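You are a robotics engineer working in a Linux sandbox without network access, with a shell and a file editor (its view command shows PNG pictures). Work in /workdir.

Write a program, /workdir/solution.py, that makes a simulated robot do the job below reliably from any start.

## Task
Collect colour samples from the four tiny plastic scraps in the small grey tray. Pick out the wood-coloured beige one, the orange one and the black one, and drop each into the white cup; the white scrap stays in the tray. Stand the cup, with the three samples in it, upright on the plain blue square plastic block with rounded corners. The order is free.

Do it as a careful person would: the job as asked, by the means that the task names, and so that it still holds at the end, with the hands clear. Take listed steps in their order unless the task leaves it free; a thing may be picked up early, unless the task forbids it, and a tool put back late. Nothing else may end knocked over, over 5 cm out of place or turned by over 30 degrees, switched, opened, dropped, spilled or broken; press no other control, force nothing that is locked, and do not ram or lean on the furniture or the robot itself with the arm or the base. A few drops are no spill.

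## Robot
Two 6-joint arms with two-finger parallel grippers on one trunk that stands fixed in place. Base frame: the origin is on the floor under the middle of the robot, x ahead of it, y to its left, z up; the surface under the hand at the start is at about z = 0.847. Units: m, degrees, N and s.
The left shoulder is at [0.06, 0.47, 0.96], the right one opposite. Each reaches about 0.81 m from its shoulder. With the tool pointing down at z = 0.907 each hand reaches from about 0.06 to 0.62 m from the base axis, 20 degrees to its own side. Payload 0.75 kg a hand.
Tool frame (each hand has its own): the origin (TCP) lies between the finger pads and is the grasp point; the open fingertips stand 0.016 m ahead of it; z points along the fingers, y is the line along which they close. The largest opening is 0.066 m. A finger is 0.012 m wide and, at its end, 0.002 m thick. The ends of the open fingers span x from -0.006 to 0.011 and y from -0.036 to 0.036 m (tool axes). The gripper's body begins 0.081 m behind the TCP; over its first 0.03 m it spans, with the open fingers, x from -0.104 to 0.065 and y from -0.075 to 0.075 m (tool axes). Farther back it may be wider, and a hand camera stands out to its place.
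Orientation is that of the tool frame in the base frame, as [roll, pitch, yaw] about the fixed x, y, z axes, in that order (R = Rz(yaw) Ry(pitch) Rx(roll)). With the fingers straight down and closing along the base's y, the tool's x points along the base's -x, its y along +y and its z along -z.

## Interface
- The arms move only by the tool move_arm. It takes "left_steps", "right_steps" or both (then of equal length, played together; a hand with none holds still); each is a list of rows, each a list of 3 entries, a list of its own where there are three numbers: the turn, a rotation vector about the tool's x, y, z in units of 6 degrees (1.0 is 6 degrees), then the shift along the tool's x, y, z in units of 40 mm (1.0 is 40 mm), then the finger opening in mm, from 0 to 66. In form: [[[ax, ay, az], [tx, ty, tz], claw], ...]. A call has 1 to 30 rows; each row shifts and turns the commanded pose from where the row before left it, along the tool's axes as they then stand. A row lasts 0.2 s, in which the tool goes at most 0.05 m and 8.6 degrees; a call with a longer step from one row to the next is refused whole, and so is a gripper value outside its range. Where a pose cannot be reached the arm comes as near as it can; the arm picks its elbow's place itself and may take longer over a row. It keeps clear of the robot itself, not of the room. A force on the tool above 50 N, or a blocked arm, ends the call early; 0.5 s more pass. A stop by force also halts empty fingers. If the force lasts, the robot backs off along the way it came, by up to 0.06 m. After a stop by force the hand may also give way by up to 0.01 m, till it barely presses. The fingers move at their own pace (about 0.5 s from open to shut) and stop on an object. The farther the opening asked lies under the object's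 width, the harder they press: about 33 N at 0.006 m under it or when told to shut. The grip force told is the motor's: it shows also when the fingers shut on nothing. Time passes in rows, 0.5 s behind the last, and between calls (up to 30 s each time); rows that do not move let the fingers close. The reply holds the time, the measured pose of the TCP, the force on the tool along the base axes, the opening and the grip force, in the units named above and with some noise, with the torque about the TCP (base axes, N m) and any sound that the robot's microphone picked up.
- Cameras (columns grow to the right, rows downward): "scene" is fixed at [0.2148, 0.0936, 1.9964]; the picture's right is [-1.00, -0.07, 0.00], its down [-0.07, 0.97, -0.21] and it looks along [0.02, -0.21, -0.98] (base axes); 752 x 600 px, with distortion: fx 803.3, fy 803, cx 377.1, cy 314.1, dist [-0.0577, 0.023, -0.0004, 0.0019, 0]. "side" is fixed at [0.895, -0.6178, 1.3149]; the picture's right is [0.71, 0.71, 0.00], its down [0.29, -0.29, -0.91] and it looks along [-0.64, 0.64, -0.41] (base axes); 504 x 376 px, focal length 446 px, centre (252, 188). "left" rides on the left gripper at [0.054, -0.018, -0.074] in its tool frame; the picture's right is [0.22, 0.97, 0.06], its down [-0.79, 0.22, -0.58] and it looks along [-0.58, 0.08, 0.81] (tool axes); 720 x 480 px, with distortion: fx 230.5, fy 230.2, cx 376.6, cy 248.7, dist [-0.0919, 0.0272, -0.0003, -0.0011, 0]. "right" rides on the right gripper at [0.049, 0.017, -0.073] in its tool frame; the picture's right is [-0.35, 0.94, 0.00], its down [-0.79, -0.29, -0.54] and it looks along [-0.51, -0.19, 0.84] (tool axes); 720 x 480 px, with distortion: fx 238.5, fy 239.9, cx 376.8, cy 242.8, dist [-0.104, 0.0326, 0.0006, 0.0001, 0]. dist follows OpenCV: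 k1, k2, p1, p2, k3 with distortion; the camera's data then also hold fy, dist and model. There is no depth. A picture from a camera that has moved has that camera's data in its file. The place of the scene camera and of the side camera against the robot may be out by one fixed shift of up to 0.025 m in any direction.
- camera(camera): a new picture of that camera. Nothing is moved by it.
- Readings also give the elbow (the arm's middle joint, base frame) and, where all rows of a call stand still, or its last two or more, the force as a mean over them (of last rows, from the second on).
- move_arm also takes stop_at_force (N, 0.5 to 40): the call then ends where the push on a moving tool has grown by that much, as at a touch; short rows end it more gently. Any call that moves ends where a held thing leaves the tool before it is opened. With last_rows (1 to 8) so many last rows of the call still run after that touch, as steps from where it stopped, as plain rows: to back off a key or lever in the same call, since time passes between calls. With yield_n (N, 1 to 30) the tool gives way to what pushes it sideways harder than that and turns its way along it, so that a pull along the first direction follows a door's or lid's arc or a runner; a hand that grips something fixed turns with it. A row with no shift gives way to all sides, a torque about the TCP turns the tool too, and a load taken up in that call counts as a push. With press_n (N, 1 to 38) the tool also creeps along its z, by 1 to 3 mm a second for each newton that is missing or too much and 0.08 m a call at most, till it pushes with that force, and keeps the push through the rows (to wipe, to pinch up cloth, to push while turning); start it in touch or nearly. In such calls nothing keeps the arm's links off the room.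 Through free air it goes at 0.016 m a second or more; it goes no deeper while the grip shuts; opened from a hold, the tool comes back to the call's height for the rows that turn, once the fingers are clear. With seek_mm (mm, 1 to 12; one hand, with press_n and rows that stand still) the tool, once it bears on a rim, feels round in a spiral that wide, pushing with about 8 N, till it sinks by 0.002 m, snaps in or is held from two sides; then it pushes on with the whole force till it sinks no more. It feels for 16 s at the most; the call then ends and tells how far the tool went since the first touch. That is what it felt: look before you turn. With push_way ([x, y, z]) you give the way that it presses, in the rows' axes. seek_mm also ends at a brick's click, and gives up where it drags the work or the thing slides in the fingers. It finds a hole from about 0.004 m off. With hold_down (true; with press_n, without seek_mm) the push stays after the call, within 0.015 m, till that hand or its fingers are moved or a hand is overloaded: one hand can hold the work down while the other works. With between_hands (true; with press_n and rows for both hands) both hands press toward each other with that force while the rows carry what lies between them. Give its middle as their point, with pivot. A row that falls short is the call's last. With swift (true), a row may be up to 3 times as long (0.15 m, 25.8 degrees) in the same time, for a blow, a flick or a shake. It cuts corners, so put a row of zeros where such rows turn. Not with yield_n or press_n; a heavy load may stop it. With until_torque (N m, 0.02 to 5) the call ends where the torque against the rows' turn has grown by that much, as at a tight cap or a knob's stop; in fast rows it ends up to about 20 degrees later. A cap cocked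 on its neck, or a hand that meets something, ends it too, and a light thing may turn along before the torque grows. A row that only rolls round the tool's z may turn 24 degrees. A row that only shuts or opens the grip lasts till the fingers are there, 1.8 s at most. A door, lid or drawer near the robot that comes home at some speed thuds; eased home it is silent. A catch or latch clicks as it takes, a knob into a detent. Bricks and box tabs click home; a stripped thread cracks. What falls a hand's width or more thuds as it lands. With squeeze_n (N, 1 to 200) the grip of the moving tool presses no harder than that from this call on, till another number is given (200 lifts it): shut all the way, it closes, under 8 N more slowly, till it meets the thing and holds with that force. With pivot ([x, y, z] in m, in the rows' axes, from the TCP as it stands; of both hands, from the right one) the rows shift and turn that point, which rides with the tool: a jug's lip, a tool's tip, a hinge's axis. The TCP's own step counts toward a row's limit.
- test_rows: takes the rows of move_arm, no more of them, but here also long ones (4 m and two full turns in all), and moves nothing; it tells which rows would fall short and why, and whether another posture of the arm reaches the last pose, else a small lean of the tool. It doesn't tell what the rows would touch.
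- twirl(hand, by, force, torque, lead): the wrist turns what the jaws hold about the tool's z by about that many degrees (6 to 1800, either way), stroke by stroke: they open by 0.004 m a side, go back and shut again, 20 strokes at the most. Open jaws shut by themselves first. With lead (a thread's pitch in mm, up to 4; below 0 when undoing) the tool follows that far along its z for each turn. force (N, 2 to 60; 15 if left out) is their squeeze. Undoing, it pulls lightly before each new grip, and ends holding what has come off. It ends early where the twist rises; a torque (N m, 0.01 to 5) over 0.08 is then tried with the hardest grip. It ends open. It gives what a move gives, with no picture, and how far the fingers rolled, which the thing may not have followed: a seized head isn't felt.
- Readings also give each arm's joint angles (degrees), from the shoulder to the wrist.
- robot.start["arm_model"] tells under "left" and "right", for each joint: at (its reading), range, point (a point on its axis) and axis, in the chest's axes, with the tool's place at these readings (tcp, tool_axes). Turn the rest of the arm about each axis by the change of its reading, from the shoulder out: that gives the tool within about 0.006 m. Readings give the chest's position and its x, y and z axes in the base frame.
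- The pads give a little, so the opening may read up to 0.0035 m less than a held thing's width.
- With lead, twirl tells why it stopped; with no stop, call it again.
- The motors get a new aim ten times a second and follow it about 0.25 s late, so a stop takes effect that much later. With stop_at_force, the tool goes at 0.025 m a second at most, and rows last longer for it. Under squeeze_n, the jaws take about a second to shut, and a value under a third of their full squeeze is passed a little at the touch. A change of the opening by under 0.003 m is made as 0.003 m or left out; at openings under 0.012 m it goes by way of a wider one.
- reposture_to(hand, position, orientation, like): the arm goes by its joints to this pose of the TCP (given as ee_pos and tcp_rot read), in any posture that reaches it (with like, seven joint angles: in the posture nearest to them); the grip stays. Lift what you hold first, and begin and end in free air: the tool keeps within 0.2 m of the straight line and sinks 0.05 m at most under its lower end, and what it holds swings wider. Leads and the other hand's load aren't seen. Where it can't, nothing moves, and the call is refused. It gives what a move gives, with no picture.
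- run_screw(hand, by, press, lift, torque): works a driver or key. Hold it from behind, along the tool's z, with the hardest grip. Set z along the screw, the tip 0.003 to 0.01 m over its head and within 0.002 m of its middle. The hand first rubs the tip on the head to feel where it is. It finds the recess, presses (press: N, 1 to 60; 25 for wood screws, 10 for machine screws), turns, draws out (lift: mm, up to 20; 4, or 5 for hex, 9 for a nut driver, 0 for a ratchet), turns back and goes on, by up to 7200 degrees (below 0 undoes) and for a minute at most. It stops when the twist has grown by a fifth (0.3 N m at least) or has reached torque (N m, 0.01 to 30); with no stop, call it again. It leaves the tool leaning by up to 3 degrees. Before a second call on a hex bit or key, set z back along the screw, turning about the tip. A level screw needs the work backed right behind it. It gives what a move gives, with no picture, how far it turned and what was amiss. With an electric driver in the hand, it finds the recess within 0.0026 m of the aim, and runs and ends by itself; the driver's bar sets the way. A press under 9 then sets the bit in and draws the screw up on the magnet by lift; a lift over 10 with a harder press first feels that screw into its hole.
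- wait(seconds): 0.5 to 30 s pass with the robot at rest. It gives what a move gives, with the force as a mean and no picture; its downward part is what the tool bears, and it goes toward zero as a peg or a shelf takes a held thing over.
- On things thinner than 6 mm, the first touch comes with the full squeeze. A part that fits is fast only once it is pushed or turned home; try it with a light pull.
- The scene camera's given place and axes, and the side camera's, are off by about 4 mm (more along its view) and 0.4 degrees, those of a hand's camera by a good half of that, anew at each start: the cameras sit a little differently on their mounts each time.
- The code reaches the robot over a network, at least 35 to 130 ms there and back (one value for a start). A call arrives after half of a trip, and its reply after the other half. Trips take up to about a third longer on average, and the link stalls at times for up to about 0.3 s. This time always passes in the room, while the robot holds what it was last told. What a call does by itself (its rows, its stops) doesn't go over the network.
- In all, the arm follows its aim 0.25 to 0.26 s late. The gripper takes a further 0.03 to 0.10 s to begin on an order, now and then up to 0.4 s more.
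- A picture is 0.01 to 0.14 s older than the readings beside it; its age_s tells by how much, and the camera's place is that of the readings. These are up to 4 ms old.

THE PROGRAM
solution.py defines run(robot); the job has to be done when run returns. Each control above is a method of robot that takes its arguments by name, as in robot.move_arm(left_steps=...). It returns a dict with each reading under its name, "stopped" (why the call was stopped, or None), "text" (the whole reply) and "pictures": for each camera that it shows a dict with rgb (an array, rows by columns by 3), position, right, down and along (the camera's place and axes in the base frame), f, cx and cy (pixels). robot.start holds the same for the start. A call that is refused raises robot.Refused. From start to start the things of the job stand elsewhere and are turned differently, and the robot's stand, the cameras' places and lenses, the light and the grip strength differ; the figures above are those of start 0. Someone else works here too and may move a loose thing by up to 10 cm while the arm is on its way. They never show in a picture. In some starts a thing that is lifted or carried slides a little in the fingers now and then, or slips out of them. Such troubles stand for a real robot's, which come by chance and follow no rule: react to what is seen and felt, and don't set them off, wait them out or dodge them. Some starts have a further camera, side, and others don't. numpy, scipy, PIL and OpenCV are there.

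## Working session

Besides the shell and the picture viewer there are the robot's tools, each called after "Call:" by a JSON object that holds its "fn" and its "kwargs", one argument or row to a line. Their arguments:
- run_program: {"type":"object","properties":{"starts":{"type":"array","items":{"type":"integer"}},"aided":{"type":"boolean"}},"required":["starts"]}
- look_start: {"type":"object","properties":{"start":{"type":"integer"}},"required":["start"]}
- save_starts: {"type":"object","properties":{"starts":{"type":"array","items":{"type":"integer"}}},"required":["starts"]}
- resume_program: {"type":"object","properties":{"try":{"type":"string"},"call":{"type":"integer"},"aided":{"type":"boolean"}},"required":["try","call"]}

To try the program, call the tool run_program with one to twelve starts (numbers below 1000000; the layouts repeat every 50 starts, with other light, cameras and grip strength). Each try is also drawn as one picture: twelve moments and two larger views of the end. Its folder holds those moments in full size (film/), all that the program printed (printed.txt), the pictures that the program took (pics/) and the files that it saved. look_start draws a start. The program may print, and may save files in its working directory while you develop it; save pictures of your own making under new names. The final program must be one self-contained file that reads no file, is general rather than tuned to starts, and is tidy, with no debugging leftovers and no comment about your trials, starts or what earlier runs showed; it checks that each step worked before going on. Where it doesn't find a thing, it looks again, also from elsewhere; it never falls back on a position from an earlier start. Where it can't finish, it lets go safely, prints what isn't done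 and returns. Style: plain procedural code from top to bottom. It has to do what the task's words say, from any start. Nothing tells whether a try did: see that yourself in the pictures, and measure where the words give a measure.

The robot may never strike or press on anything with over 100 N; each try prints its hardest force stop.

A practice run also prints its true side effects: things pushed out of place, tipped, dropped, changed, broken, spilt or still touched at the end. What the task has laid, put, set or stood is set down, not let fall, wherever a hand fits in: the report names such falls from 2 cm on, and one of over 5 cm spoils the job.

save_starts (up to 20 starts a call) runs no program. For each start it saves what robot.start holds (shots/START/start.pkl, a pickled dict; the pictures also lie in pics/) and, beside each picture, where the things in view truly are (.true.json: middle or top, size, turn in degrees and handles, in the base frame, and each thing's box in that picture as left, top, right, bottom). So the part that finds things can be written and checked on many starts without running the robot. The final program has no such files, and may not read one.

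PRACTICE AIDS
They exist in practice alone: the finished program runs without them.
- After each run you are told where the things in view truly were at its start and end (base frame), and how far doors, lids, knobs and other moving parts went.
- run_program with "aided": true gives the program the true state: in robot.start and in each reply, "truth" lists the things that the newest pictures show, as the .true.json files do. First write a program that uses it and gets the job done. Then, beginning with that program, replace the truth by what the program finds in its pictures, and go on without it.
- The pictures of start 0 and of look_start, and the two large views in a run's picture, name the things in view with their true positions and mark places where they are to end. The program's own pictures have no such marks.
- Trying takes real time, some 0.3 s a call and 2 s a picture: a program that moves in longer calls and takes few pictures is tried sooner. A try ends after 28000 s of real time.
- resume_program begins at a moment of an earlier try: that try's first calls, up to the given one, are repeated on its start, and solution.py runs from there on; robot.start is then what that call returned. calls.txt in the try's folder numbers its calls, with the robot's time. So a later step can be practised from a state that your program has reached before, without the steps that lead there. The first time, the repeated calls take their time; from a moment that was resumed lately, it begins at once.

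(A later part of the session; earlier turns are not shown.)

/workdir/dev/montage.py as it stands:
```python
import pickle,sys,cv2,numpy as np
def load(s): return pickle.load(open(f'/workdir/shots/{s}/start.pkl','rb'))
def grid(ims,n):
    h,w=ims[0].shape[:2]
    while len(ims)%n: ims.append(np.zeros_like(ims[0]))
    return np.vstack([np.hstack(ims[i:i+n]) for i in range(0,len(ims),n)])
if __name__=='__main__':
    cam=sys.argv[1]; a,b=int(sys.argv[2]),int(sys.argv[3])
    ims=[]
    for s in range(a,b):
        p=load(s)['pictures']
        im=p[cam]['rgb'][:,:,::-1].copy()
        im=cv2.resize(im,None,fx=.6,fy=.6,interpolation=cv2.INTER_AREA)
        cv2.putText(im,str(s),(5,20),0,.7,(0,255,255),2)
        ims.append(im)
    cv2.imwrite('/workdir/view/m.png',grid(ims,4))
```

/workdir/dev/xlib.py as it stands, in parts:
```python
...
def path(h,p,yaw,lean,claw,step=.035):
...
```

```bash
cd /workdir && cat src/k_run.py src/e_belief.py
```

```text
# ---------------------------------------------------------------- moving the cup

def take_cup(job, target):
    """Pinch the cup's wall so that it can be stood on a target; gives the arm."""
    plan = close_in(job, "cup", lambda: feasible(cheapest(plan_carry(job, job[hand], target) for hand in HANDS), "cup"))
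    arm = plan["arm"]
    arm.update(opening=0.024, pinch=plan["pinch"])
    ease_to(job, arm, pinch_pose(known(job, "cup"), plan["pinch"], PINCH_DEPTH + 0.012), 0.005)
    confirm(job, arm, "cup")
    pose = pinch_pose(known(job, "cup"), plan["pinch"], 0)
    miss = ease_to(job, arm, pose, 0.003)
    require(np.linalg.norm(miss[:2]) < 0.008 and miss[2] < 0.008, "the fingers did not get astride the cup's wall")
    grip(job, arm, "cup", 7)
    pinched, to_hand = np.r_[pose[:2], arm["taken at"][2]], axes_of(arm["taken at"])
    arm["cup foot"], arm["cup axis"] = (known(job, "cup")["foot"] - pinched) @ to_hand, UP @ to_hand
    return arm


def leave_cup(job, arm):
    """Let go of the cup. It may cling to a finger, so slide down its wall and see that it stays behind."""
    slot, pose = SLOTS["cup"][:2], true_pose(job, arm)
    job["mean"][slot] = hanging_foot(job, arm)[:2]
    job["cov"][slot, slot] += 0.006 ** 2
    release(job, arm, arm["width"] + 0.022)
    for depth in (0.007, 0.012, 0.016):
        ease_to(job, arm, drawn_back(pose, -depth), 0.003, way_back(pose))
        rise_to(job, arm, drawn_back(pose, 0.014))
        if locate(job, look(job, arm["name"]), "cup"):
            return
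    raise Setback("the cup is not seen to stand free")


def set_down(job, arm, pose):
    """Lower the hand's load from above a pose until it stands, and let go."""
    ease_to(job, arm, moved_by(pose, UP * 0.012), 0.005)
    ease_to(job, arm, moved_by(pose, UP * -0.002), 0.002)
    if arm["load"] == "cup":
        leave_cup(job, arm)
    else:
        release(job, arm, arm["width"] + 0.01)


def put_back(job, arm):
    travel(job, arm, at_height(arm["taken at"], travel_height(job)))
    set_down(job, arm, arm["taken at"])


def carry_over(job, arm, target):
    """Bring the cup over a target; gives the pose for standing it there and the hand's picture."""
    pose = feasible(plan_carry(job, arm, target, arm["pinch"]), "cup's place")["end"]
    travel(job, arm, at_height(pose, travel_height(job)))
    view = look(job, arm["name"])
    find_hanging_cup(job, arm, view)
    return pose, view


def carry_to_block(job, arm):
    for _ in range(3):
        target = top_of(known(job, "block"))
        pose, view = carry_over(job, arm, target)
        require(locate(job, view, "block") or locate(job, look(job, "scene"), "block"),
                "the block does not show under the cup")
        if np.linalg.norm(top_of(known(job, "block")) - target) < 0.015:
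            return set_down(job, arm, standing_pose(arm, pose, top_of(known(job, "block"))))
    raise Setback("the block keeps moving")


def bring_cup_nearer(job, arm):
    """Stand the cup on the bench within the reach of an arm."""
    target = bare_spot(job)
    carrier = take_cup(job, target)
    set_down(job, carrier, standing_pose(carrier, carry_over(job, carrier, target)[0], target))
    require(reaches_cup(job, arm), "the cup is still out of reach")


# ---------------------------------------------------------------- collecting the samples

def reach_into_tray(job, arm, pose):
    """Bring the fingertips down to a pose in the tray, steering by the tray's rim."""
    tray = known(job, "tray")
    spot, start = to_thing(tray, pose[:3]), top_of(tray)[2] + 0.03 - pose[2]
    travel(job, arm, drawn_back(pose, start))
    for rise, slack in ((start - 0.022, 0.005), (0.018, 0.005), (0, 0.0015)):
        found = locate(job, look(job, arm["name"]), "tray")
        shift = to_room(known(job, "tray"), spot) - pose[:3]
        require(found or rise < 0.02, "the tray does not show under the hand")
        require(np.linalg.norm(shift) < 0.02 and abs(known(job, "tray")["yaw"] - tray["yaw"]) < 0.1,
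                "the tray has moved")
        miss = ease_to(job, arm, drawn_back(moved_by(pose, shift), rise), slack, way_back(pose))
    require(np.linalg.norm(miss) < 0.007, "the fingers did not get down into the tray")


def free_scrap(job, colour):
    """Draw a scrap out of a corner: one finger drags it while the other holds the tray back."""
    plan = cheapest(plan_freeing(job, job[hand], colour) for hand in HANDS)
    arm, pose = plan["arm"], plan["pose"]
    arm["opening"] = 0
    reach_into_tray(job, arm, pose)
    bear_down(job, arm)
    way = lower_finger(pose)
    for opening, shift in ((0.013, 0.008), (0.018, 0.0035), (0.023, 0.0035)):
        arm["opening"] = opening
        drive(job, arm, [moved_by(arm["aim"], np.r_[way[:2] * shift, -np.clip(sag(arm) + 0.009, 0, 0.007)])])


def lift_scrap(job, plan, name):
    arm = plan["arm"]
    grip(job, arm, name, 12, -lower_finger(plan["pose"])[2] * (plan["opening"] / 2 - SCRAP_RADIUS))
    lifted = moved_by(arm["taken at"], UP * 0.03)
    go_through(job, arm, [lifted, drawn_back(lifted, 0.045)])
    return arm


def samples_in_tray(job):
    """The colours still to be fetched that show in the tray; looks again from the sides if need be."""
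    for aside in (0, 0.035, -0.035):
        scraps = scraps_in(job, "tray", aside)
        wanted = [colour for colour in SAMPLES
                  if colour in scraps and (colour not in job["in cup"] or "white" in scraps)]
        if wanted or (job["dropped"] >= len(SAMPLES) and "white" in scraps):
            break
    return wanted


def take_from_tray(job):
    """Lift the sample that is easiest to get at; gives the arm, or None if there is none left."""
    for may_prepare in (True, True, True, False):
        plans = []
        for colour in samples_in_tray(job):
            others = dict(job["in tray"])
            scrap = others.pop(colour)
            plans += [dict(plan_pick(job, job[hand], scrap, others.values()), colour=colour) for hand in HANDS]
        if not plans:
            return None
        delivery = {hand: delivery_cost(job, job[hand]) for hand in HANDS}
        plan = cheapest(dict(plan, later=delivery[plan["arm"]["name"]] + 8 * job["tries"][plan["colour"]])
                        for plan in plans)
        dev_say("  chose", plan["colour"], plan["arm"]["name"], round(plan["cost"], 1))  #DEV
        if may_prepare and plan["cost"] > 30 / (1 + job["tries"][plan["colour"]]):
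            free_scrap(job, plan["colour"])
        elif may_prepare and not reaches_cup(job, plan["arm"]):
            bring_cup_nearer(job, plan["arm"])
        else:
            break
    job["tries"][plan["colour"]] += 1
    plan["arm"]["opening"] = plan["opening"]
    reach_into_tray(job, plan["arm"], plan["pose"])
    if job["tries"][plan["colour"]] > 1 or lower_finger(plan["pose"])[2] < -0.15:
        bear_down(job, plan["arm"])
    return lift_scrap(job, plan, plan["colour"] + " scrap")


def take_stray(job):
    """Lift a sample that has fallen beside the tray; gives the arm, or None if there is none."""
    place = find_stray(job)
    if place is None:
        return None
    patch = {"kind": "tray", "foot": place - UP * (FLOOR + SCRAP_HEIGHT / 2), "yaw": 0,
             "size": np.array([0.03, 0.03, SCRAP_HEIGHT])}
    arm = cheapest(dict(plan_pick(job, job[hand], place, []), later=delivery_cost(job, job[hand]))
                   for hand in HANDS)["arm"]
    travel(job, arm, plan_look(job, arm, rim_of(patch), 0)["hover"])
    view = look(job, arm["name"])
    locate(job, view, min(SHAPES, key=lambda kind: np.linalg.norm(known(job, kind)["foot"] - place)))
    near = [scrap for colour, scrap in find_scraps(corrected(view, job["mean"]), patch).items()
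            if scrap["area"] > LEAST_AREA[colour] / 2 and np.linalg.norm(scrap["at"][:2]) < 0.015]
    dev_say("   patch", [(round(s["area"]), s["at"] * 1e3) for s in near])  #DEV
    if near:
        place = to_room(patch, max(near, key=lambda scrap: scrap["area"])["at"])
    plan = plan_pick(job, arm, place, [])
    arm["opening"] = plan["opening"]
    travel(job, arm, drawn_back(plan["pose"], 0.1))
    miss = ease_to(job, arm, plan["pose"], 0.0015, way_back(plan["pose"]))
    require(np.linalg.norm(miss) < 0.007, "the fingers did not get down to the stray scrap")
    bear_down(job, arm)
    return lift_scrap(job, plan, "stray scrap")


def drop_in_cup(job, arm):
    opening = arm["width"] + 0.009
    plan = close_in(job, "cup", lambda: feasible(plan_drop(job, arm, opening), "cup"))
    pose = moved_by(plan["pose"], known(job, "cup")["foot"] - plan["origin"])
    ease_to(job, arm, at_height(pose, top_of(known(job, "cup"))[2] + 0.014), 0.008)
    confirm(job, arm, "cup")
    miss = ease_to(job, arm, moved_by(plan["pose"], known(job, "cup")["foot"] - plan["origin"]), 0.004)
    require(np.linalg.norm(miss[:2]) < 0.012, "the fingers did not get into the cup")
    release(job, arm, opening)
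    job["dropped"] += 1


def missing_samples(job):
    return [colour for colour in SAMPLES if colour not in job["in cup"]]


def check_cup(job):
    """Whether as many samples show in the cup as were dropped in; looks again from the sides if need be."""
    seen = {}
    for aside in (0, 0.025, -0.025):
        job["in cup"] = seen = {**seen, **scraps_in(job, "cup", aside)}
        if len(missing_samples(job)) <= max(len(SAMPLES) - job["dropped"], 0):
            return True
    return False


def collect_samples(job):
    while True:
        arm = loaded_arm(job) or take_from_tray(job)
        if not arm and (missing_samples(job) or job["dropped"] < len(SAMPLES)):
            arm = take_stray(job)
        if not arm:
            return
        if reaches_cup(job, arm):
            drop_in_cup(job, arm)
            require(check_cup(job), "a sample does not show in the cup")
        else:
            put_back(job, arm)
            bring_cup_nearer(job, arm)


# ---------------------------------------------------------------- the job

def cup_is_on_block(job):
    return np.linalg.norm((known(job, "cup")["foot"] - known(job, "block")["foot"])[:2]) < 0.018


def stand_cup(job):
    if not cup_is_on_block(job):
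        target = top_of(known(job, "block"))
        arm = cheapest(plan_carry(job, job[hand], target) for hand in HANDS)["arm"]
        if not locate(job, look_towards(job, arm, target, 0.03, 0.13), "block"):
            search(job, "block")
        carry_to_block(job, take_cup(job, top_of(known(job, "block"))))
    check_cup(job)
    survey(job)
    require(cup_is_on_block(job), "the cup is not on the middle of the block")


def clear_hands(job):
    if loaded_arm(job):
        put_back(job, loaded_arm(job))
    park_arms(job)


def attempt(job, step, count):
    """Do a step; after a setback, look at everything anew and do it again."""
    for tries in range(count):
        try:
            if tries and step is not clear_hands:
                if loaded_arm(job) and loaded_arm(job)["load"] == "cup":
                    put_back(job, loaded_arm(job))
                survey(job)
            step(job)
            return True
        except (Setback, job["robot"].Refused) as trouble:
            print("Setback:", trouble)
            dev_say("SETBACK", trouble)  #DEV
            for hand in HANDS: job[hand]["parked"] or look(job, hand)  #DEV
    return False


def run(robot):
    job = start_job(robot)
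    stood = False
    if attempt(job, first_look, 2):
        for _ in range(2):
            if not attempt(job, collect_samples, 7):
                attempt(job, clear_hands, 2)
            stood = attempt(job, stand_cup, 4)
            if not missing_samples(job):
                break
    clear = attempt(job, clear_hands, 3)
    undone = [f"the {colour} scrap is not seen in the cup" for colour in missing_samples(job)]
    undone += ["the white scrap is not seen in the tray"] * ("white" not in job["in tray"])
    undone += ["the cup does not stand on the block"] * (not stood) + ["the hands are not clear"] * (not clear)
    print("Not done: " + "; ".join(undone) if undone else "Done.")


# ---------------------------------------------------------------- where things are

# One Kalman filter holds the bench's height, each thing's place, turn and size, and how far
# each camera truly is from its reading (a shift and a turn; for a hand, about its TCP).
SLOTS = {name: np.arange(1 + 6 * k, 7 + 6 * k)
         for k, name in enumerate(("scene", "left", "right", "tray", "cup", "block"))}
WORK_AREA = (np.array([0.18, -0.66]), np.array([0.74, 0.56]))
WAYS = np.stack([np.cos(np.arange(24) * np.pi / 12), np.sin(np.arange(24) * np.pi / 12)], -1)


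def first_belief():
    mean, cov = np.zeros(37), np.zeros((37, 37))
    mean[0], cov[0, 0] = 0.85, 0.007 ** 2
    hand = [0.005, 0.005, 0.003] + [0.045] * 3
    spreads = {"scene": [0.011] * 3 + [0.006] * 3, "left": hand, "right": hand,
               "tray": [1, 1, 3, 0.004, 0.003, 0.0023],
               "cup": [1, 1, 1e-3, 1e-5, 1e-5, 3e-4],
               "block": [1, 1, 3, 1e-4, 1e-4, 0.0013]}
    for name, slot in SLOTS.items():
        cov[slot, slot] = np.square(spreads[name])
    for kind, shape in SHAPES.items():
        slot = SLOTS[kind]
        mean[slot] = np.r_[0.4, 0, 0, shape["size"]]
        if kind != "tray":
            cov[np.ix_(slot[3:], slot[3:])] += 0.05 ** 2 * np.outer(shape["size"], shape["size"])
    return mean, cov


def thing_from(job, kind, mean):
    values, block = mean[SLOTS[kind]], job["mean"][SLOTS["block"]]
    on_block = kind == "cup" and "block" in job["seen"] and np.linalg.norm(values[:2] - block[:2]) < block[3] + 0.01
    return {"kind": kind, "foot": np.r_[values[:2], mean[0] + on_block * block[5]], "yaw": values[2],
            "size": values[3:], "on block": on_block}


def known(job, kind):
    return thing_from(job, kind, job["mean"])


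def top_of(thing):
    return thing["foot"] + UP * thing["size"][2]


def corrected(view, mean):
    error = mean[SLOTS[view["name"]]]
    return shifted(view, error[:3], error[3:], view["pivot"])


def plan_view(view, low, high, height, step):
    """A level grid of points, the picture's tones there, and where the picture shows them."""
    grid = np.stack(np.meshgrid(np.arange(low[0], high[0], step), np.arange(low[1], high[1], step),
                                indexing="ij"), -1)
    pixels = project(view, raised(grid, height))
    return grid, sample(view["tone"], pixels), sample(view["free"], pixels) > 0.999


def edge_maps(view, thing, low, high, height, step):
    """For 24 outward directions, how near each point of a level grid is to a fitting edge."""
    grid, tone, shown = plan_view(view, low, high, height, step)
    kind = thing["kind"]
    shade = {"tray": 0.15, "cup": 0.6, "block": 0.0}[kind] * tone[..., 0] - (not thing["on block"]) * tone[..., 1]
    slope = np.stack(np.gradient(shade), -1) * ndimage.binary_erosion(shown)[..., None]
    size = np.linalg.norm(slope, axis=-1)
    maps = []
    for way in WAYS:
        match = np.maximum(-slope @ way / (size + 1e-6), 0) ** 6
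        edge = np.float32(match * size / (size + (0.3 if kind == "block" else 0.1)))
        maps.append(cv2.blur(cv2.dilate(edge, np.ones((5, 5))), (3, 3)))
    return grid, np.array(maps)


def likely_places(view, thing, low, high, count):
    """Places and turns at which the picture has edges like those of a thing's silhouette."""
    step = 0.0025
    grid, edges = edge_maps(view, thing, low, high, top_of(thing)[2], step)
    if thing["kind"] != "cup":
        wall_shows = np.moveaxis((view["eye"][:2] - grid) @ WAYS.T, -1, 0) > 0
        edges = np.where(wall_shows, edge_maps(view, thing, low, high, thing["foot"][2], step)[1], edges)
    rows, columns = grid.shape[:2]
    edges = np.pad(edges, ((0, 0), (48, 48), (48, 48)))
    flat, normals = ring(thing["kind"], thing["size"])
    yaws = np.radians(np.arange(0, {"tray": 180, "cup": 1, "block": 90}[thing["kind"]], 7.5))
    scores = np.zeros((len(yaws), rows, columns), np.float32)
    for score, yaw in zip(scores, yaws):
        cells = np.int32(np.round(flat @ turn(UP * yaw)[:2, :2].T / step)) + 48
        ways = np.int32(np.round((np.arctan2(normals[:, 1], normals[:, 0]) + yaw) * 12 / np.pi)) % 24
        for (i, j), way in zip(cells, ways):
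            score += edges[way, i:i + rows, j:j + columns]
    places = []
    for _ in range(count):
        k, i, j = np.unravel_index(scores.argmax(), scores.shape)
        places.append(np.r_[grid[i, j], yaws[k]])
        scores[:, max(i - 5, 0):i + 6, max(j - 5, 0):j + 6] = 0
    return places


def colours(view, thing):
    """The tones of a thing's top, of its rim and of what is around it."""
    flat = ring(thing["kind"], thing["size"])[0]
    tones = []
    for scales in ((0.3, 0.5, 0.7), (0.96,), (1.3, 1.6, 1.9)):
        pixels = project(view, to_room(thing, raised(np.vstack([flat * s for s in scales]), thing["size"][2])))
        shown = sample(view["free"], pixels) > 0.999
        tones.append(np.median(sample(view["tone"], pixels)[shown], 0) if shown.any() else np.zeros(3))
    return tones


def has_its_colour(view, thing):
    top, rim, around = colours(view, thing)
    blueness, top, rim = -top[1], top - around, rim - around
    if thing["kind"] == "block":
        return blueness > 0.25 and top[1] < -0.35 and top[2] < 0.25
    if thing["kind"] == "cup":
        return rim[0] > 0.05 and (rim[1] < 0 or thing["on block"])
    return blueness < 0.35 and top[0] < 0.25 and rim[1] < 0 and top[2] < 0.2


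def fit_thing(job, view, kind, guess, freedom):
    """Fit a thing that may have moved by about so much, or been mistaken from afar; gives the new belief."""
    slot = SLOTS[kind]
    used = np.r_[0, SLOTS[view["name"]], slot]
    cov = job["cov"].copy()
    cov[slot[:3], slot[:3]] += np.square([freedom, freedom, 0 if kind == "cup" else 10 * freedom])
    if freedom > 0.01 and kind in job["seen"] - job["seen close"]:
        cov[np.ix_(slot, slot)] += first_belief()[1][np.ix_(slot, slot)]
    information = np.linalg.inv(cov[np.ix_(used, used)])

    def unpack(values):
        mean = job["mean"].copy()
        mean[used] = values
        return corrected(view, mean), thing_from(job, kind, mean)

    def model(values, like):
        (seen, thing), (seen_like, thing_like) = unpack(values), unpack(like)
        return (seen,) + outline(thing, to_thing(thing_like, seen_like["eye"]))

    reaches = (18, 12, 8, 6, 4, 3, 2) if view["name"] in HANDS else (8, 6, 4, 3, 2, 2)
    values, total, match, visible = fit_edges(model, guess[used], job["mean"][used], information, reaches)
    change = values - job["mean"][used]
    gain = cov[:, used] @ information
    rival = {"tray": "block", "block": "tray"}.get(kind)
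    taken = rival in job["seen"] and np.linalg.norm(values[7:9] - job["mean"][SLOTS[rival][:2]]) < 0.06
    expected = kind in job["seen"] and freedom < 0.01
    recognised = visible > 0.15 if expected else visible > 0.35 and has_its_colour(*unpack(values))
    plausible = change @ information @ change < 30 and recognised and not taken
    return {"mean": job["mean"] + gain @ change,
            "cov": cov - gain @ (cov[np.ix_(used, used)] - np.linalg.inv(total)) @ gain.T,
            "dbg": (match, visible, change @ information @ change, *np.concatenate(colours(*unpack(values)))),  #DEV
            "score": (match - 0.3 * (1 - visible)) * plausible}


def free_beside(view, thing):
    """The part of a view that is still free with a thing in it."""
    flat = ring(thing["kind"], thing["size"] + 0.003)[0]
    hull = np.vstack([raised(flat, thing["size"][2]), raised(flat * SHAPES[thing["kind"]]["taper"], 0)])
    pixels = np.int32(np.clip(project(view, to_room(thing, hull)), -2000, 2000))
    return cv2.fillConvexPoly(view["free"].copy(), cv2.convexHull(pixels), 0)


def locate(job, view, kind):
    """Find a thing in a view, where it was or anywhere else, and update the belief."""
    slot = SLOTS[kind]
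    if kind == "block" and view["cup"]:
        view = dict(view, free=free_beside(corrected(view, job["mean"]), view["cup"]))
    fits = [fit_thing(job, view, kind, job["mean"], 0.0007)] if kind in job["seen"] else []
    if not fits or fits[0]["score"] < 0.75:
        low, high = WORK_AREA
        if view["name"] in HANDS:
            low, high = view["eye"][:2] - 0.28, view["eye"][:2] + 0.28
        period = np.pi if kind == "tray" else np.pi / 2
        thing = dict(known(job, kind), **{"foot": UP * job["mean"][0], "on block": False})
        places = likely_places(corrected(view, job["mean"]), thing, low, high, 4)
        if kind == "cup" and "block" in job["seen"]:
            top = top_of(known(job, "block"))
            thing.update({"foot": top, "on block": True})
            places += likely_places(corrected(view, job["mean"]), thing, top[:2] - 0.06, top[:2] + 0.06, 1)
        loose = []
        for place in places:
            guess = job["mean"].copy()
            place[2] -= period * np.round((place[2] - guess[slot[2]]) / period)
            guess[slot[:3]] = place
            loose.append(fit_thing(job, view, kind, guess, 0.1))
        moved = max(loose, key=lambda fit: fit["score"])
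        job["dbg"] = loose  #DEV
        fits += [fit_thing(job, view, kind, moved["mean"], 0.0007), dict(moved, score=moved["score"] - 0.06)]
    best = max(fits, key=lambda fit: fit["score"])
    dev_located(job, view, kind, fits, best)  #DEV
    unmoved = kind in job["seen"] and np.abs(best["mean"] - job["mean"])[slot[:2]].max() < 0.005
    if best["score"] < (0.42 if unmoved else 0.5 if kind == "cup" else 0.6):
        return False
    job["mean"], job["cov"] = best["mean"], (best["cov"] + best["cov"].T) / 2
    job["seen"].add(kind)
    if view["name"] in HANDS:
        job["seen close"].add(kind)
    return True
```

```bash
cd /workdir && ls runs/056_start3087/pics | grep png | tr '\n' ' '; sed -n 60,125p runs/056_start3087/calls.txt | tr '\n' ';'; cat src/h_look.py
```

```text
000_left.png 000_right.png 000_scene.png 000_side.png 004_scene.png 006_left.png 009_left.png 011_left.png 013_left.png 021_left.png 030_left.png 032_left.png 038_left.png 042_left.png 045_left.png 049_left.png 053_left.png 062_left.png 065_left.png 073_left.png 076_left.png 078_left.png 080_left.png 085_left.png 096_left.png 099_left.png 105_left.png 107_left.png 111_right.png 113_right.png 116_right.png 118_right.png 120_right.png 124_left.png 128_right.png 131_scene.png 133_right.png 135_scene.png 137_right.png 139_scene.png 141_right.png 143_scene.png 144_scene.png 146_right.png 148_scene.png 150_right.png 152_scene.png 154_right.png 156_scene.png 158_right.png 160_scene.png 162_right.png 164_scene.png 165_scene.png 167_right.png 169_scene.png 171_right.png 173_scene.png 175_right.png 177_scene.png 179_right.png 181_scene.png 183_right.png 185_scene.png 186_scene.png 188_right.png 190_scene.png 192_right.png 194_scene.png 196_right.png 198_scene.png 200_right.png 202_scene.png 204_right.png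 206_scene.png 60 95.2 s move_arm;61 95.3 s camera;62 98.1 s move_arm;63 98.2 s camera;64 99.3 s move_arm;65 99.3 s camera;66 100.6 s move_arm;67 101.6 s move_arm;68 102.4 s move_arm;69 102.5 s camera;70 103.5 s move_arm;71 104.5 s move_arm;72 105.3 s move_arm;73 106.1 s move_arm;74 106.9 s move_arm;75 108.9 s move_arm;76 110.5 s move_arm;77 114.6 s move_arm;78 114.7 s camera;79 115.8 s move_arm;80 116.8 s move_arm;81 116.9 s camera;82 118.0 s move_arm;83 118.8 s move_arm;84 120.0 s move_arm;85 125.0 s move_arm;86 125.1 s camera;87 130.2 s move_arm;88 130.3 s camera;89 134.3 s move_arm;90 138.1 s move_arm;91 138.2 s camera;92 139.9 s move_arm;93 140.0 s camera;94 141.7 s move_arm;95 141.8 s camera;96 144.2 s move_arm;97 144.3 s camera;98 147.4 s move_arm;99 147.5 s camera;100 151.6 s move_arm;101 155.7 s move_arm;102 155.8 s camera;103 160.1 s move_arm;104 164.4 s move_arm;105 164.5 s camera;106 169.1 s move_arm;107 169.2 s camera;108 173.6 s move_arm;109 173.7 s camera;110 178.0 s move_arm;111 178.1 s camera;112 182.5 s move_arm;113 182.6 s camera;114 186.9 s move_arm;115 187.0 s camera;116 191.6 s move_arm;117 191.7 s camera;118 196.3 s move_arm;119 196.4 s camera;120 196.5 s camera;121 200.6 s move_arm;122 200.7 s camera;123 204.6 s move_arm;124 204.7 s camera;125 209.1 s move_arm;

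# ---------------------------------------------------------------- looking

def start_job(robot):
    mean, cov = first_belief()
    job = {"robot": robot, "mean": mean, "cov": cov, "seen": set(), "seen close": set(), "in tray": {}, "in cup": {},
           "dropped": 0, "tries": dict.fromkeys(SAMPLES, 0), "random": np.random.default_rng(0)}
    job.update({hand: {"name": hand, "parked": False, "load": None, "looked from": np.zeros(6)} for hand in HANDS})
    take_readings(job, robot.start)
    for hand in HANDS:
        arm, view = job[hand], make_view(robot.start["pictures"][hand])
        arm["shoulder"] = np.add(robot.start["chest position"], robot.start["arm_model"][hand]["point"][1])
        arm["aim"], arm["opening"] = pose_of(arm["tcp"], arm["axes"], 0), 0.02
        arm["camera"] = dict(view, eye=(view["eye"] - arm["tcp"]) @ arm["axes"], axes=view["axes"] @ arm["axes"])
        arm["mount"] = find_camera_mount(arm["camera"], arm["width"], np.zeros(6),
                                         np.diag(np.repeat([0.002, 0.004], 3) ** -2))[0]
    return job


def hanging_foot(job, arm):
    """Where the foot of the cup in a hand is."""
    pose = true_pose(job, arm)
    return pose[:3] + axes_of(pose) @ arm["cup foot"]


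def find_hanging_cup(job, arm, view):
    """Measure how the cup has slid and swung in the fingers."""
    view, pose = corrected(view, job["mean"]), true_pose(job, arm)
    cup, information = {**view["cup"], "on block": True}, np.diag(np.repeat([0.005, 0.2], 3) ** -2)

    def model(values, like):
        seen, seen_like = (shifted(view, v[:3], v[3:], pose[:3]) for v in (values, like))
        return (seen,) + outline(cup, to_thing(cup, seen_like["eye"]))

    guesses = [np.r_[UP * slide, axes_of(pose)[:, 1] * swing] for slide in (0, 0.008) for swing in np.r_[-4:5] / 10]
    fits = [fit_edges(model, guess, np.zeros(6), information, (24, 18, 12, 8, 5, 3, 2)) for guess in guesses]
    values, _, match, _ = max(fits, key=lambda fit: fit[2] * fit[3] - 0.01 * fit[0] @ information @ fit[0])
    job["dbg"] = fits, values, match, model  #DEV
    dev_say("   hanging", values * [1e3, 1e3, 1e3, 57, 57, 57], round(match, 2))  #DEV
    if match > 0.5:
        to_hand = turn(values[3:]) @ axes_of(pose)
        arm["cup foot"], arm["cup axis"] = (cup["foot"] - values[:3] - pose[:3]) @ to_hand, UP @ to_hand


def look(job, camera):
    view = dict(make_view(job["robot"].camera(camera=camera)["pictures"][camera]), name=camera)
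    view["cup"] = known(job, "cup") if "cup" in job["seen"] else None
    for hand in HANDS:
        if job[hand]["load"] == "cup":
            view["cup"]["foot"] = hanging_foot(job, job[hand])
    if camera == "scene":
        return dict(view, pivot=view["eye"])
    arm, slot = job[camera], SLOTS[camera]
    arm["axes"] = view["axes"].T @ arm["camera"]["axes"]
    arm["tcp"] = view["eye"] - arm["axes"] @ arm["camera"]["eye"]
    moved = np.linalg.norm((read_pose(arm) - arm["looked from"]) / np.repeat([0.15, 0.6], 3))
    arm["looked from"] = read_pose(arm)
    job["cov"][slot, slot] += (np.repeat([0.003, 0.016], 3) * np.clip(moved, 0.35, 1)) ** 2
    view = dict(view, eye=arm["camera"]["eye"], axes=arm["camera"]["axes"])
    view = shifted(view, arm["mount"][:3], arm["mount"][3:], view["eye"])
    mask_fingers(view, arm["width"])
    return dict(view, eye=arm["tcp"] + arm["axes"] @ view["eye"], axes=view["axes"] @ arm["axes"].T,
                pivot=arm["tcp"])
```

```bash
cd /workdir && cat src/g_motion.py; cat dev/pic.py dev/last.py dev/ends.py; ls dev
```

```text
# ---------------------------------------------------------------- moving the arms

# A pose is the place of the fingertips, the hand's yaw, and its lean along x and y (radians).
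WRIST = np.array([0.0, 0.0, -0.2])      # in the tool frame
ARM_LENGTH = 0.606
REACH = 0.589
WRIST_BEND = np.radians(120)
LEAD_RANGE = ([-0.009, -0.009, -0.015, -0.02, -0.02, -0.02], [0.009, 0.009, 0.026, 0.02, 0.02, 0.02])


def axes_of(pose):
    lean = pose[..., [5, 4, 4]] * [1, -1, 0]
    return turn(lean) @ turn(pose[..., 3:4] * UP) * [-1, 1, -1]


def pose_of(tcp, axes, near_yaw):
    lean = unit(axes[:2, 2]) * np.arccos(np.clip(-axes[2, 2], -1, 1))
    level = turn([-lean[1], lean[0], 0]) @ axes
    yaw = np.arctan2(-level[1, 0], -level[0, 0])
    return np.r_[tcp + axes @ TIP, yaw + 2 * np.pi * np.round((near_yaw - yaw) / (2 * np.pi)), lean]


def on_hand(pose, points):
    """Points of the tool frame in the room."""
    return pose[..., None, :3] + (points - TIP) @ np.swapaxes(axes_of(pose), -1, -2)


def moved_by(pose, shift):
    return pose + np.concatenate([shift, np.zeros_like(shift)], -1)


def way_back(pose):
    """The way back along the fingers, for each metre of height."""
    way = axes_of(pose)[..., 2]
    return way / way[..., 2:]


def drawn_back(pose, rise):
    return moved_by(pose, way_back(pose) * rise)


def arm_shape(arm, pose):
    """The wrist's place from the shoulder, and the slopes of the upper arm and the forearm."""
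    wrist = pose[..., :3] + axes_of(pose) @ (WRIST - TIP) - arm["shoulder"]
    slope = np.arcsin(unit(wrist)[..., 2])
    bend = np.arccos(np.minimum(np.linalg.norm(wrist, axis=-1) / ARM_LENGTH, 1))
    return wrist, slope + bend, slope - bend


def overreach(arm, poses):
    """By about how far poses lie beyond the arm's reach; below zero within it."""
    wrist, _, slope = arm_shape(arm, poses)
    forearm = np.column_stack([unit(wrist[:, :2]) * np.cos(slope)[:, None], np.sin(slope)])
    bend = np.arccos(np.clip((forearm * axes_of(poses)[..., 2]).sum(1), -1, 1))
    return np.maximum(np.linalg.norm(wrist, axis=1) - REACH, 0.2 * (bend - WRIST_BEND))


def outward(arm, point):
    return unit(point[:2] - arm["shoulder"][:2])


def heading(arm, point):
    return np.arctan2(*outward(arm, point)[::-1])


def within_reach(arm, pose):
    """The pose, leaning away from the shoulder as far as the arm needs."""
    leaning = pose + np.radians(np.arange(70))[:, None] * np.r_[0, 0, 0, 0, outward(arm, pose)]
    return leaning[np.maximum(overreach(arm, leaning), 0).argmin()]


def take_readings(job, reply):
    for hand in HANDS:
        job[hand].update(tcp=np.array(reply[hand + "_ee_pos"], float),
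                         axes=Rotation.from_euler("xyz", reply[hand + "_tcp_rot"], degrees=True).as_matrix(),
                         width=reply[hand + "_gripper_width"], squeeze=reply[hand + "_gripper_force"])


def read_pose(arm):
    return pose_of(arm["tcp"], arm["axes"], arm["aim"][3])


def true_pose(job, arm):
    error = job["mean"][SLOTS[arm["name"]]]
    return pose_of(arm["tcp"] + error[:3], turn(error[3:]) @ arm["axes"], arm["aim"][3])


def row_between(start, end, opening):
    axes = axes_of(start)
    rotvec = Rotation.from_matrix(axes.T @ axes_of(end)).as_rotvec()
    shift = (end[:3] - axes_of(end) @ TIP - start[:3]) @ axes + TIP
    return [(np.degrees(rotvec) / 6).tolist(), (shift / 0.04).tolist(), float(1000 * opening)]


def drive(job, arm, aims, step=0.03, **options):
    """Lead the arm's commanded pose through some poses, and check that it still has its load."""
    path = [arm["aim"]]
    for aim in aims:
        change = aim - path[-1]
        swing = abs(change[3]) + np.linalg.norm(change[4:])
        count = int(max(np.linalg.norm(change[:3]) / step, swing / np.radians(7.5))) + 1
        path.extend(np.linspace(path[-1], aim, count + 1)[1:])
    for first in range(0, len(path) - 1, 30):
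        part = path[first:first + 31]
        rows = [row_between(start, end, arm["opening"]) for start, end in zip(part, part[1:])]
        reply = job["robot"].move_arm(**{arm["name"] + "_steps": rows}, **options)
        take_readings(job, reply)
        arm["aim"] = part[-1]
        if reply["stopped"]:
            reached = min(part, key=lambda pose: np.abs(axes_of(pose) - arm["axes"]).sum())
            arm["aim"] = pose_of(arm["tcp"], arm["axes"], reached[3])
        dev_moved(job, arm, reply)  #DEV
        if arm["load"] and arm["width"] < 0.0012:
            load, arm["load"] = arm["load"], None
            raise Setback(f"the {load} is not in the fingers")
        require(not reply["stopped"], f"the {arm['name']} arm was stopped: {reply['stopped']}")


def sag(arm):
    return arm["aim"][2] - read_pose(arm)[2]


def grip(job, arm, load, force, sink=0.0):
    """Shut the fingers, sinking as asked and by as much as a sagging arm creeps up meanwhile."""
    sink += 0.15 * max(sag(arm), 0)
    arm.update(opening=0, load=load)
    lower = moved_by(arm["aim"], -UP * sink)
    for _ in range(3):
        drive(job, arm, [lower, lower], squeeze_n=force)
        if arm["squeeze"] > 0.6 * force:
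            break
    arm["taken at"] = true_pose(job, arm)


def release(job, arm, opening):
    """Stop pressing down and open the fingers; ease them off again if they bear against something."""
    if sag(arm) < -0.008:
        drive(job, arm, [moved_by(arm["aim"], (read_pose(arm) - arm["aim"])[:3] - UP * 0.004)])
    arm.update(opening=opening, load=None)
    drive(job, arm, [arm["aim"], arm["aim"]])
    if arm["width"] < opening - 0.0025:
        arm["opening"] = max(arm["width"] - 0.008, 0)
        drive(job, arm, [arm["aim"]])


def go_through(job, arm, poses):
    """Move through poses in the room, allowing for the error of the arm's readings."""
    error = read_pose(arm) - true_pose(job, arm)
    drive(job, arm, [within_reach(arm, pose + error) for pose in poses], 0.02 if arm["load"] else 0.03)


def greatest_drop(arm, aim):
    """How far the hand sinks on a new aim if the shoulder joint sticks."""
    raising = arm_shape(arm, aim)[1] - arm_shape(arm, arm["aim"])[1]
    stuck = raising * np.linalg.norm(aim[:2] - arm["shoulder"][:2])
    return arm["aim"][2] - aim[2] + max(min(stuck, LEAD_RANGE[1][2] - sag(arm)), 0)


def ease_to(job, arm, pose, slack, way=UP):
    """Come down to a pose in ever shorter steps, making up for how far the soft arm trails; gives the miss."""
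    for _ in range(12):
        height = max(true_pose(job, arm)[2] - pose[2], 0)
        goal = moved_by(pose, way * max(height / 2 - 0.002, 0))
        lead = arm["aim"] - read_pose(arm)
        aim = goal + read_pose(arm) - true_pose(job, arm) + np.clip(lead, *LEAD_RANGE)
        excess = greatest_drop(arm, aim) / (0.8 * height + slack)
        drive(job, arm, [arm["aim"] + (aim - arm["aim"]) / max(excess, 1)], 0.008)
        miss = true_pose(job, arm)[:3] - pose[:3]
        dev_say("   ease miss", miss * 1e3)  #DEV
        blocked = lead[2] < LEAD_RANGE[0][2]
        if blocked or (miss[2] < slack and np.linalg.norm(miss[:2]) < slack + 0.0015):
            break
    return miss


def bear_down(job, arm):
    """Sink until the fingertips rest on what is under them."""
    resting = min(sag(arm) - 0.004, 0.3 * sag(arm) - 0.007)
    for _ in range(6):
        drive(job, arm, [moved_by(arm["aim"], -UP * min(sag(arm) - resting + 0.001, 0.007))])
        if sag(arm) < resting + 0.001:
            break


def rise_to(job, arm, pose):
    """Rise in steps until the fingertips have truly got up to a pose."""
    for _ in range(7):
        rest = pose[:3] - true_pose(job, arm)[:3]
        if rest[2] < 0.004:
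            break
        drive(job, arm, [moved_by(arm["aim"], rest * [0.4, 0.4, 1])], 0.008)


def at_height(pose, height):
    return np.r_[pose[:2], max(pose[2], height), pose[3:]]


def travel_height(job):
    return top_of(known(job, "cup"))[2] + 0.05


def travel(job, arm, pose):
    """Go up, across above everything on the bench, and down to a pose."""
    park(job, job["left" if arm is job["right"] else "right"])
    arm["parked"] = False
    height = travel_height(job) + 0.015 * (arm["load"] == "cup")
    go_through(job, arm, [at_height(true_pose(job, arm), height), at_height(pose, height), pose])


def park(job, arm):
    """Fold an arm in front of the trunk, clear of the bench and of the scene camera's view."""
    if arm["parked"]:
        return
    side = np.sign(arm["shoulder"][1])
    place = arm["shoulder"] + [0.02, -0.25 * side, 0.11]
    start, end = at_height(true_pose(job, arm), travel_height(job)), np.r_[place, heading(arm, place), 0, 0]
    poses = [start, end]
    if side * (start[1] - arm["shoulder"][1]) > 0.09:
        # Shelves stand beside the bench: draw back, turn, and pass sideways close to the shoulder.
        near = arm["shoulder"][0] + 0.125
        poses[1:1] = np.r_[near, start[1:]], np.r_[near, start[1], end[2:]], np.r_[near, end[1] + 0.15 * side, end[2:]]
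    go_through(job, arm, poses)
    arm["parked"] = True


def park_arms(job):
    for hand in HANDS:
        park(job, job[hand])
"""pic.py ncols scale run n n n [run n n ...] : pictures by dev call number"""
import sys,pickle,glob,os,cv2,numpy as np
sys.path.insert(0,'/workdir/dev')
from montage import grid
def rundir(r): return sorted(glob.glob(f'/workdir/runs/*{r}' if 'start' in str(r) else f'/workdir/runs/*_start{r}'))[-1]
def files(run):
    d=rundir(run); L,V=pickle.load(open(d+'/calls.pkl','rb'))
    F=[f for f in sorted(glob.glob(d+'/pics/*.png')) if not os.path.basename(f).startswith('000')]
    N=[n for n,l in enumerate(L) if l[0]=='camera']
    return dict(zip(N,F)) if len(N)==len(F) else {n:f for n in N for f in F if int(os.path.basename(f)[:3])==n},L,V
if __name__=='__main__':
    ims=[]; sc=float(sys.argv[2])
    for a in sys.argv[3:]:
        if 'start' in a: F=files(a)[0]; run=a; continue
        if int(a) not in F: print('no picture',a); continue
        im=cv2.resize(cv2.imread(F[int(a)]),(int(720*sc),int(480*sc)),interpolation=cv2.INTER_AREA if sc<1 else cv2.INTER_CUBIC)
        cv2.putText(im,f'{run} {a}',(5,18),0,.55,(0,255,255),1); ims.append(im)
    cv2.imwrite('/workdir/view/m.png',grid(ims,int(sys.argv[1])))
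"""last.py BATCH : the last hand picture (cup from above) and the tray's crop of the last film frame"""
import sys,glob,os,cv2,numpy as np
sys.path.insert(0,'/workdir/dev')
from montage import grid
ims=[]
for d in sorted(glob.glob(f'/workdir/runs/{sys.argv[1]}_start*'),key=lambda d:int(d.split('start')[-1])):
    F=[f for f in sorted(glob.glob(d+'/pics/*.png')) if 'left' in f or 'right' in f]
    im=cv2.imread(F[-1])[0:300,110:640]
    im=cv2.resize(im,None,fx=0.8,fy=0.8)
    cv2.putText(im,d.split('start')[-1],(5,18),0,.6,(0,255,255),2); ims.append(im)
cv2.imwrite('/workdir/view/m.png',grid(ims,4))
"""ends.py BATCH... : the last film frame of each run"""
import sys,glob,cv2
sys.path.insert(0,'/workdir/dev')
from montage import grid
ims=[]
for b in sys.argv[1:]:
  for d in sorted(glob.glob(f'/workdir/runs/{b}_start*'),key=lambda d:int(d.split('start')[-1])):
    im=cv2.imread(sorted(glob.glob(d+'/film/*.png'))[-1])
    im=cv2.resize(im,None,fx=440/im.shape[1],fy=440/im.shape[1],interpolation=cv2.INTER_AREA)
    cv2.putText(im,d.split('start')[-1],(5,18),0,.6,(0,255,255),2); ims.append(im)
cv2.imwrite('/workdir/view/e.png',grid(ims,4))
baretest.py
blk.py
blk2.py
build.py
camerr.py
cand.py
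col.py
col2.py
col3.py
col4.py
common.py
creep.py
cupds.py
cupshape.py
cupst.py
cupv.py
data.py
drag.py
ds.pkl
ed.py
ends.py
err1.py
final_v1.py
final_v2.py
final_v3.py
fing.py
fing2.py
fingfit.py
free.py
fric.py
fric2.py
geo.py
handtest.py
hang.py
hooks.py
jumps.py
lag.py
last.py
lay.py
lg.sh
mk.py
montage.py
ov.py
pic.py
plans.py
plans2.py
plans3.py
rect.py
rect2.py
replay.py
rp2.py
rp3.py
sagp.py
scenetest.py
scenetest2.py
scr0.py
scr1.py
scr2.py
scr3.py
scr4.py
scrapspots.npy
shapefit.py
shove.py
show.py
st2.py
startpos.py
stats.py
stray.py
stuck.py
sum.py
sz.py
tr.py
x_drag.py
x_false.py
x_fault.py
x_free.py
x_reach.py
xlib.py
zoom.py
```

```bash
cd /workdir && cat > /tmp/m.py <<'E'
import sys,cv2
sys.path.insert(0,'/workdir/dev')
from montage import grid
d=sys.argv[1]; sc=float(sys.argv[3]); ims=[]
import glob
for n in sys.argv[4:]:
    f=glob.glob(f'/workdir/runs/{d}/pics/{int(n):03d}_*.png')[0]
    im=cv2.resize(cv2.imread(f),(int(720*sc),int(480*sc)),interpolation=cv2.INTER_AREA)
    cv2.putText(im,f.split('/')[-1],(5,18),0,.55,(0,255,255),1); ims.append(im)
cv2.imwrite('/workdir/view/m.png',grid(ims,int(sys.argv[2])))
E
cp /tmp/m.py dev/raw.py; python3 dev/raw.py 056_start3087 4 0.6 107 111 113 116 118 120 124 128 131 133 135 137
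```

```text
(no output)
```

View /workdir/view/m.png

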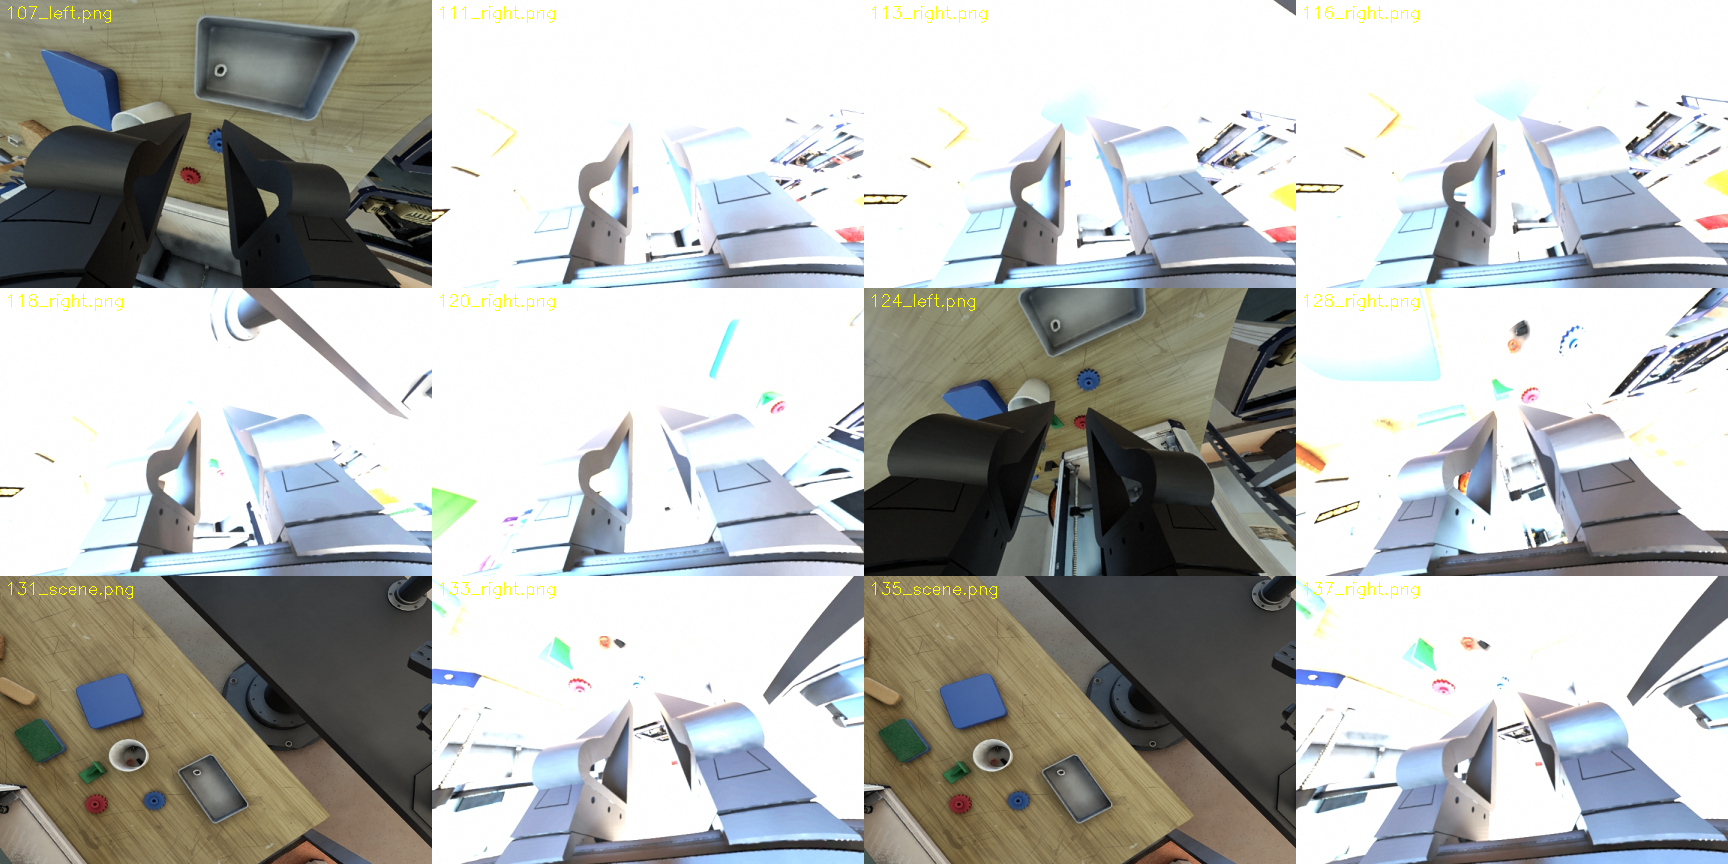

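```bash
cd /workdir && python3 - <<'E'
import cv2,glob,numpy as np,sys,json
sys.path.insert(0,'dev')
from montage import grid
ims=[]
for d in ['056_start3087','056_start3037']:
  for c in ['left','right','scene']:
    im=cv2.resize(cv2.imread(f'runs/{d}/pics/000_{c}.png'),(540,360)); cv2.putText(im,d+c,(5,18),0,.55,(0,255,255),1); ims.append(im)
cv2.imwrite('view/m.png',grid(ims,3))
print(open('runs/056_start3087/pics/111_right.json').read())
print(open('runs/056_start3087/pics/000_right.json').read())
# saturation stats across all runs
R=[]
for d in sorted(glob.glob('runs/*_start*')):
  for c in ['left','right']:
    F=sorted(glob.glob(f'{d}/pics/*_{c}.png'))
    if len(F)<2: continue
    a=cv2.imread(F[0]); b=cv2.imread(F[1])[:180,150:570]
    R.append((float((b.min(-1)>=250).mean()),float((b.max(-1)>=250).mean()),float(np.median(b)),float(a.mean()),d,c))
R.sort(reverse=True)
print(len(R))
for r in R[:15]: print(r)
R.sort(key=lambda r:r[2])
for r in R[:8]: print(r)
for r in R[-25:]: print(r)
E
```

```text
{"position": [0.4196, -0.2144, 1.0703], "right": [-0.3113, 0.9484, 0.0614], "down": [0.7602, 0.2097, 0.6149], "along": [0.5702, 0.238, -0.7863], "f": 197.9, "cx": 355.7, "cy": 239.4, "fy": 197.2, "dist": [-0.0542, 0.0131, -0.0006, -0.0006, 0], "model": "radial", "age_s": 0.027}
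{"position": [0.2321, -0.0632, 1.1752], "right": [0.2718, 0.9617, 0.0361], "down": [0.7568, -0.2368, 0.6092], "along": [0.5943, -0.1383, -0.7922], "f": 197.9, "cx": 355.7, "cy": 239.4, "fy": 197.2, "dist": [-0.0542, 0.0131, -0.0006, -0.0006, 0], "model": "radial", "age_s": 0.051}
413
(1.0, 1.0, 255.0, 230.19492766203703, 'runs/056_start3087', 'right')
(0.047314814814814816, 0.48345238095238097, 219.0, 135.59382330246913, 'runs/056_start3043', 'left')
(0.01638888888888889, 0.027817460317460317, 157.0, 140.26245756172838, 'runs/033_start220', 'right')
(0.013888888888888888, 0.591005291005291, 211.0, 134.7585869984568, 'runs/046_start1045', 'left')
(0.013518518518518518, 0.5856216931216931, 211.0, 134.7585869984568, 'runs/048_start1045', 'left')
(0.011851851851851851, 0.623015873015873, 221.0, 119.24330439814815, 'runs/034_start45', 'left')
(0.010846560846560847, 0.37085978835978833, 217.0, 120.85152777777778, 'runs/031_start181', 'left')
(0.0071031746031746034, 0.018703703703703705, 165.0, 90.89872685185185, 'runs/043_start1009', 'left')
(0.004206349206349207, 0.6001719576719576, 220.0, 134.75851658950617, 'runs/052_start1045', 'left')
(0.002208994708994709, 0.07623015873015873, 179.0, 126.71665316358025, 'runs/015_start28', 'left')
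(0.0005952380952380953, 0.07908730158730158, 203.0, 123.00585069444445, 'runs/048_start1045', 'right')
(0.0005158730158730159, 0.07085978835978836, 202.0, 123.00585069444445, 'runs/046_start1045', 'right')
(0.0005026455026455026, 0.002328042328042328, 186.0, 123.00598379629629, 'runs/052_start1045', 'right')
(0.00037037037037037035, 0.0587962962962963, 192.0, 117.23544077932098, 'runs/043_start1000', 'left')
(0.00033068783068783067, 0.0010185185185185184, 162.0, 98.2773967978395, 'runs/052_start2093', 'left')
(0.0, 0.0, 75.0, 83.38565489969136, 'runs/048_start1037', 'right')
(0.0, 0.0, 91.0, 87.92667920524691, 'runs/019_start33', 'right')
(0.0, 0.0, 94.0, 96.39563368055556, 'runs/004_start0', 'right')
(0.0, 0.0, 96.0, 87.88950906635803, 'runs/019_start30', 'right')
(0.0, 0.0, 97.0, 77.06544849537038, 'runs/019_start34', 'left')
(0.0, 0.0, 102.0, 116.44732735339507, 'runs/043_start1011', 'right')
(0.0, 0.0, 102.0, 98.41311631944444, 'runs/044_start1012', 'right')
(0.0, 0.0, 103.0, 87.6716049382716, 'runs/013_start22', 'right')
(0.0005026455026455026, 0.002328042328042328, 186.0, 123.00598379629629, 'runs/052_start1045', 'right')
(0.0, 0.16055555555555556, 187.0, 102.62201678240741, 'runs/017_start1', 'left')
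(0.0, 0.0030026455026455024, 188.0, 103.35065875771605, 'runs/033_start209', 'left')
(0.0, 2.6455026455026456e-05, 188.0, 134.24137731481483, 'runs/046_start1047', 'left')
(0.0, 1.3227513227513228e-05, 189.0, 126.40908179012345, 'runs/015_start31', 'left')
(0.0, 9.259259259259259e-05, 190.0, 125.97972704475309, 'runs/025_start113', 'right')
(0.00037037037037037035, 0.0587962962962963, 192.0, 117.23544077932098, 'runs/043_start1000', 'left')
(0.0, 0.4816005291005291, 198.0, 128.05647280092592, 'runs/017_start11', 'left')
(0.0, 0.2792989417989418, 198.0, 116.54940586419752, 'runs/056_start3043', 'right')
(0.0, 0.03753968253968254, 199.0, 116.55126832561729, 'runs/025_start113', 'left')
(0.0005158730158730159, 0.07085978835978836, 202.0, 123.00585069444445, 'runs/046_start1045', 'right')
(0.0005952380952380953, 0.07908730158730158, 203.0, 123.00585069444445, 'runs/048_start1045', 'right')
(0.013888888888888888, 0.591005291005291, 211.0, 134.7585869984568, 'runs/046_start1045', 'left')
(0.013518518518518518, 0.5856216931216931, 211.0, 134.7585869984568, 'runs/048_start1045', 'left')
(0.0, 0.027447089947089946, 211.0, 102.17670138888889, 'runs/015_start8', 'left')
(0.0, 0.28943121693121693, 213.0, 132.71244405864198, 'runs/031_start151', 'left')
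(0.0, 0.6553835978835979, 214.0, 130.2551388888889, 'runs/020_start74', 'right')
(0.010846560846560847, 0.37085978835978833, 217.0, 120.85152777777778, 'runs/031_start181', 'left')
(0.0, 0.7440476190476191, 218.0, 130.2551388888889, 'runs/021_start74', 'right')
(0.047314814814814816, 0.48345238095238097, 219.0, 135.59382330246913, 'runs/056_start3043', 'left')
(0.004206349206349207, 0.6001719576719576, 220.0, 134.75851658950617, 'runs/052_start1045', 'left')
(0.0, 0.1830952380952381, 220.0, 142.7552131558642, 'runs/031_start181', 'right')
(0.011851851851851851, 0.623015873015873, 221.0, 119.24330439814815, 'runs/034_start45', 'left')
(0.0, 0.8462433862433862, 225.0, 130.2551388888889, 'runs/018_start74', 'right')
(1.0, 1.0, 255.0, 230.19492766203703, 'runs/056_start3087', 'right')
```

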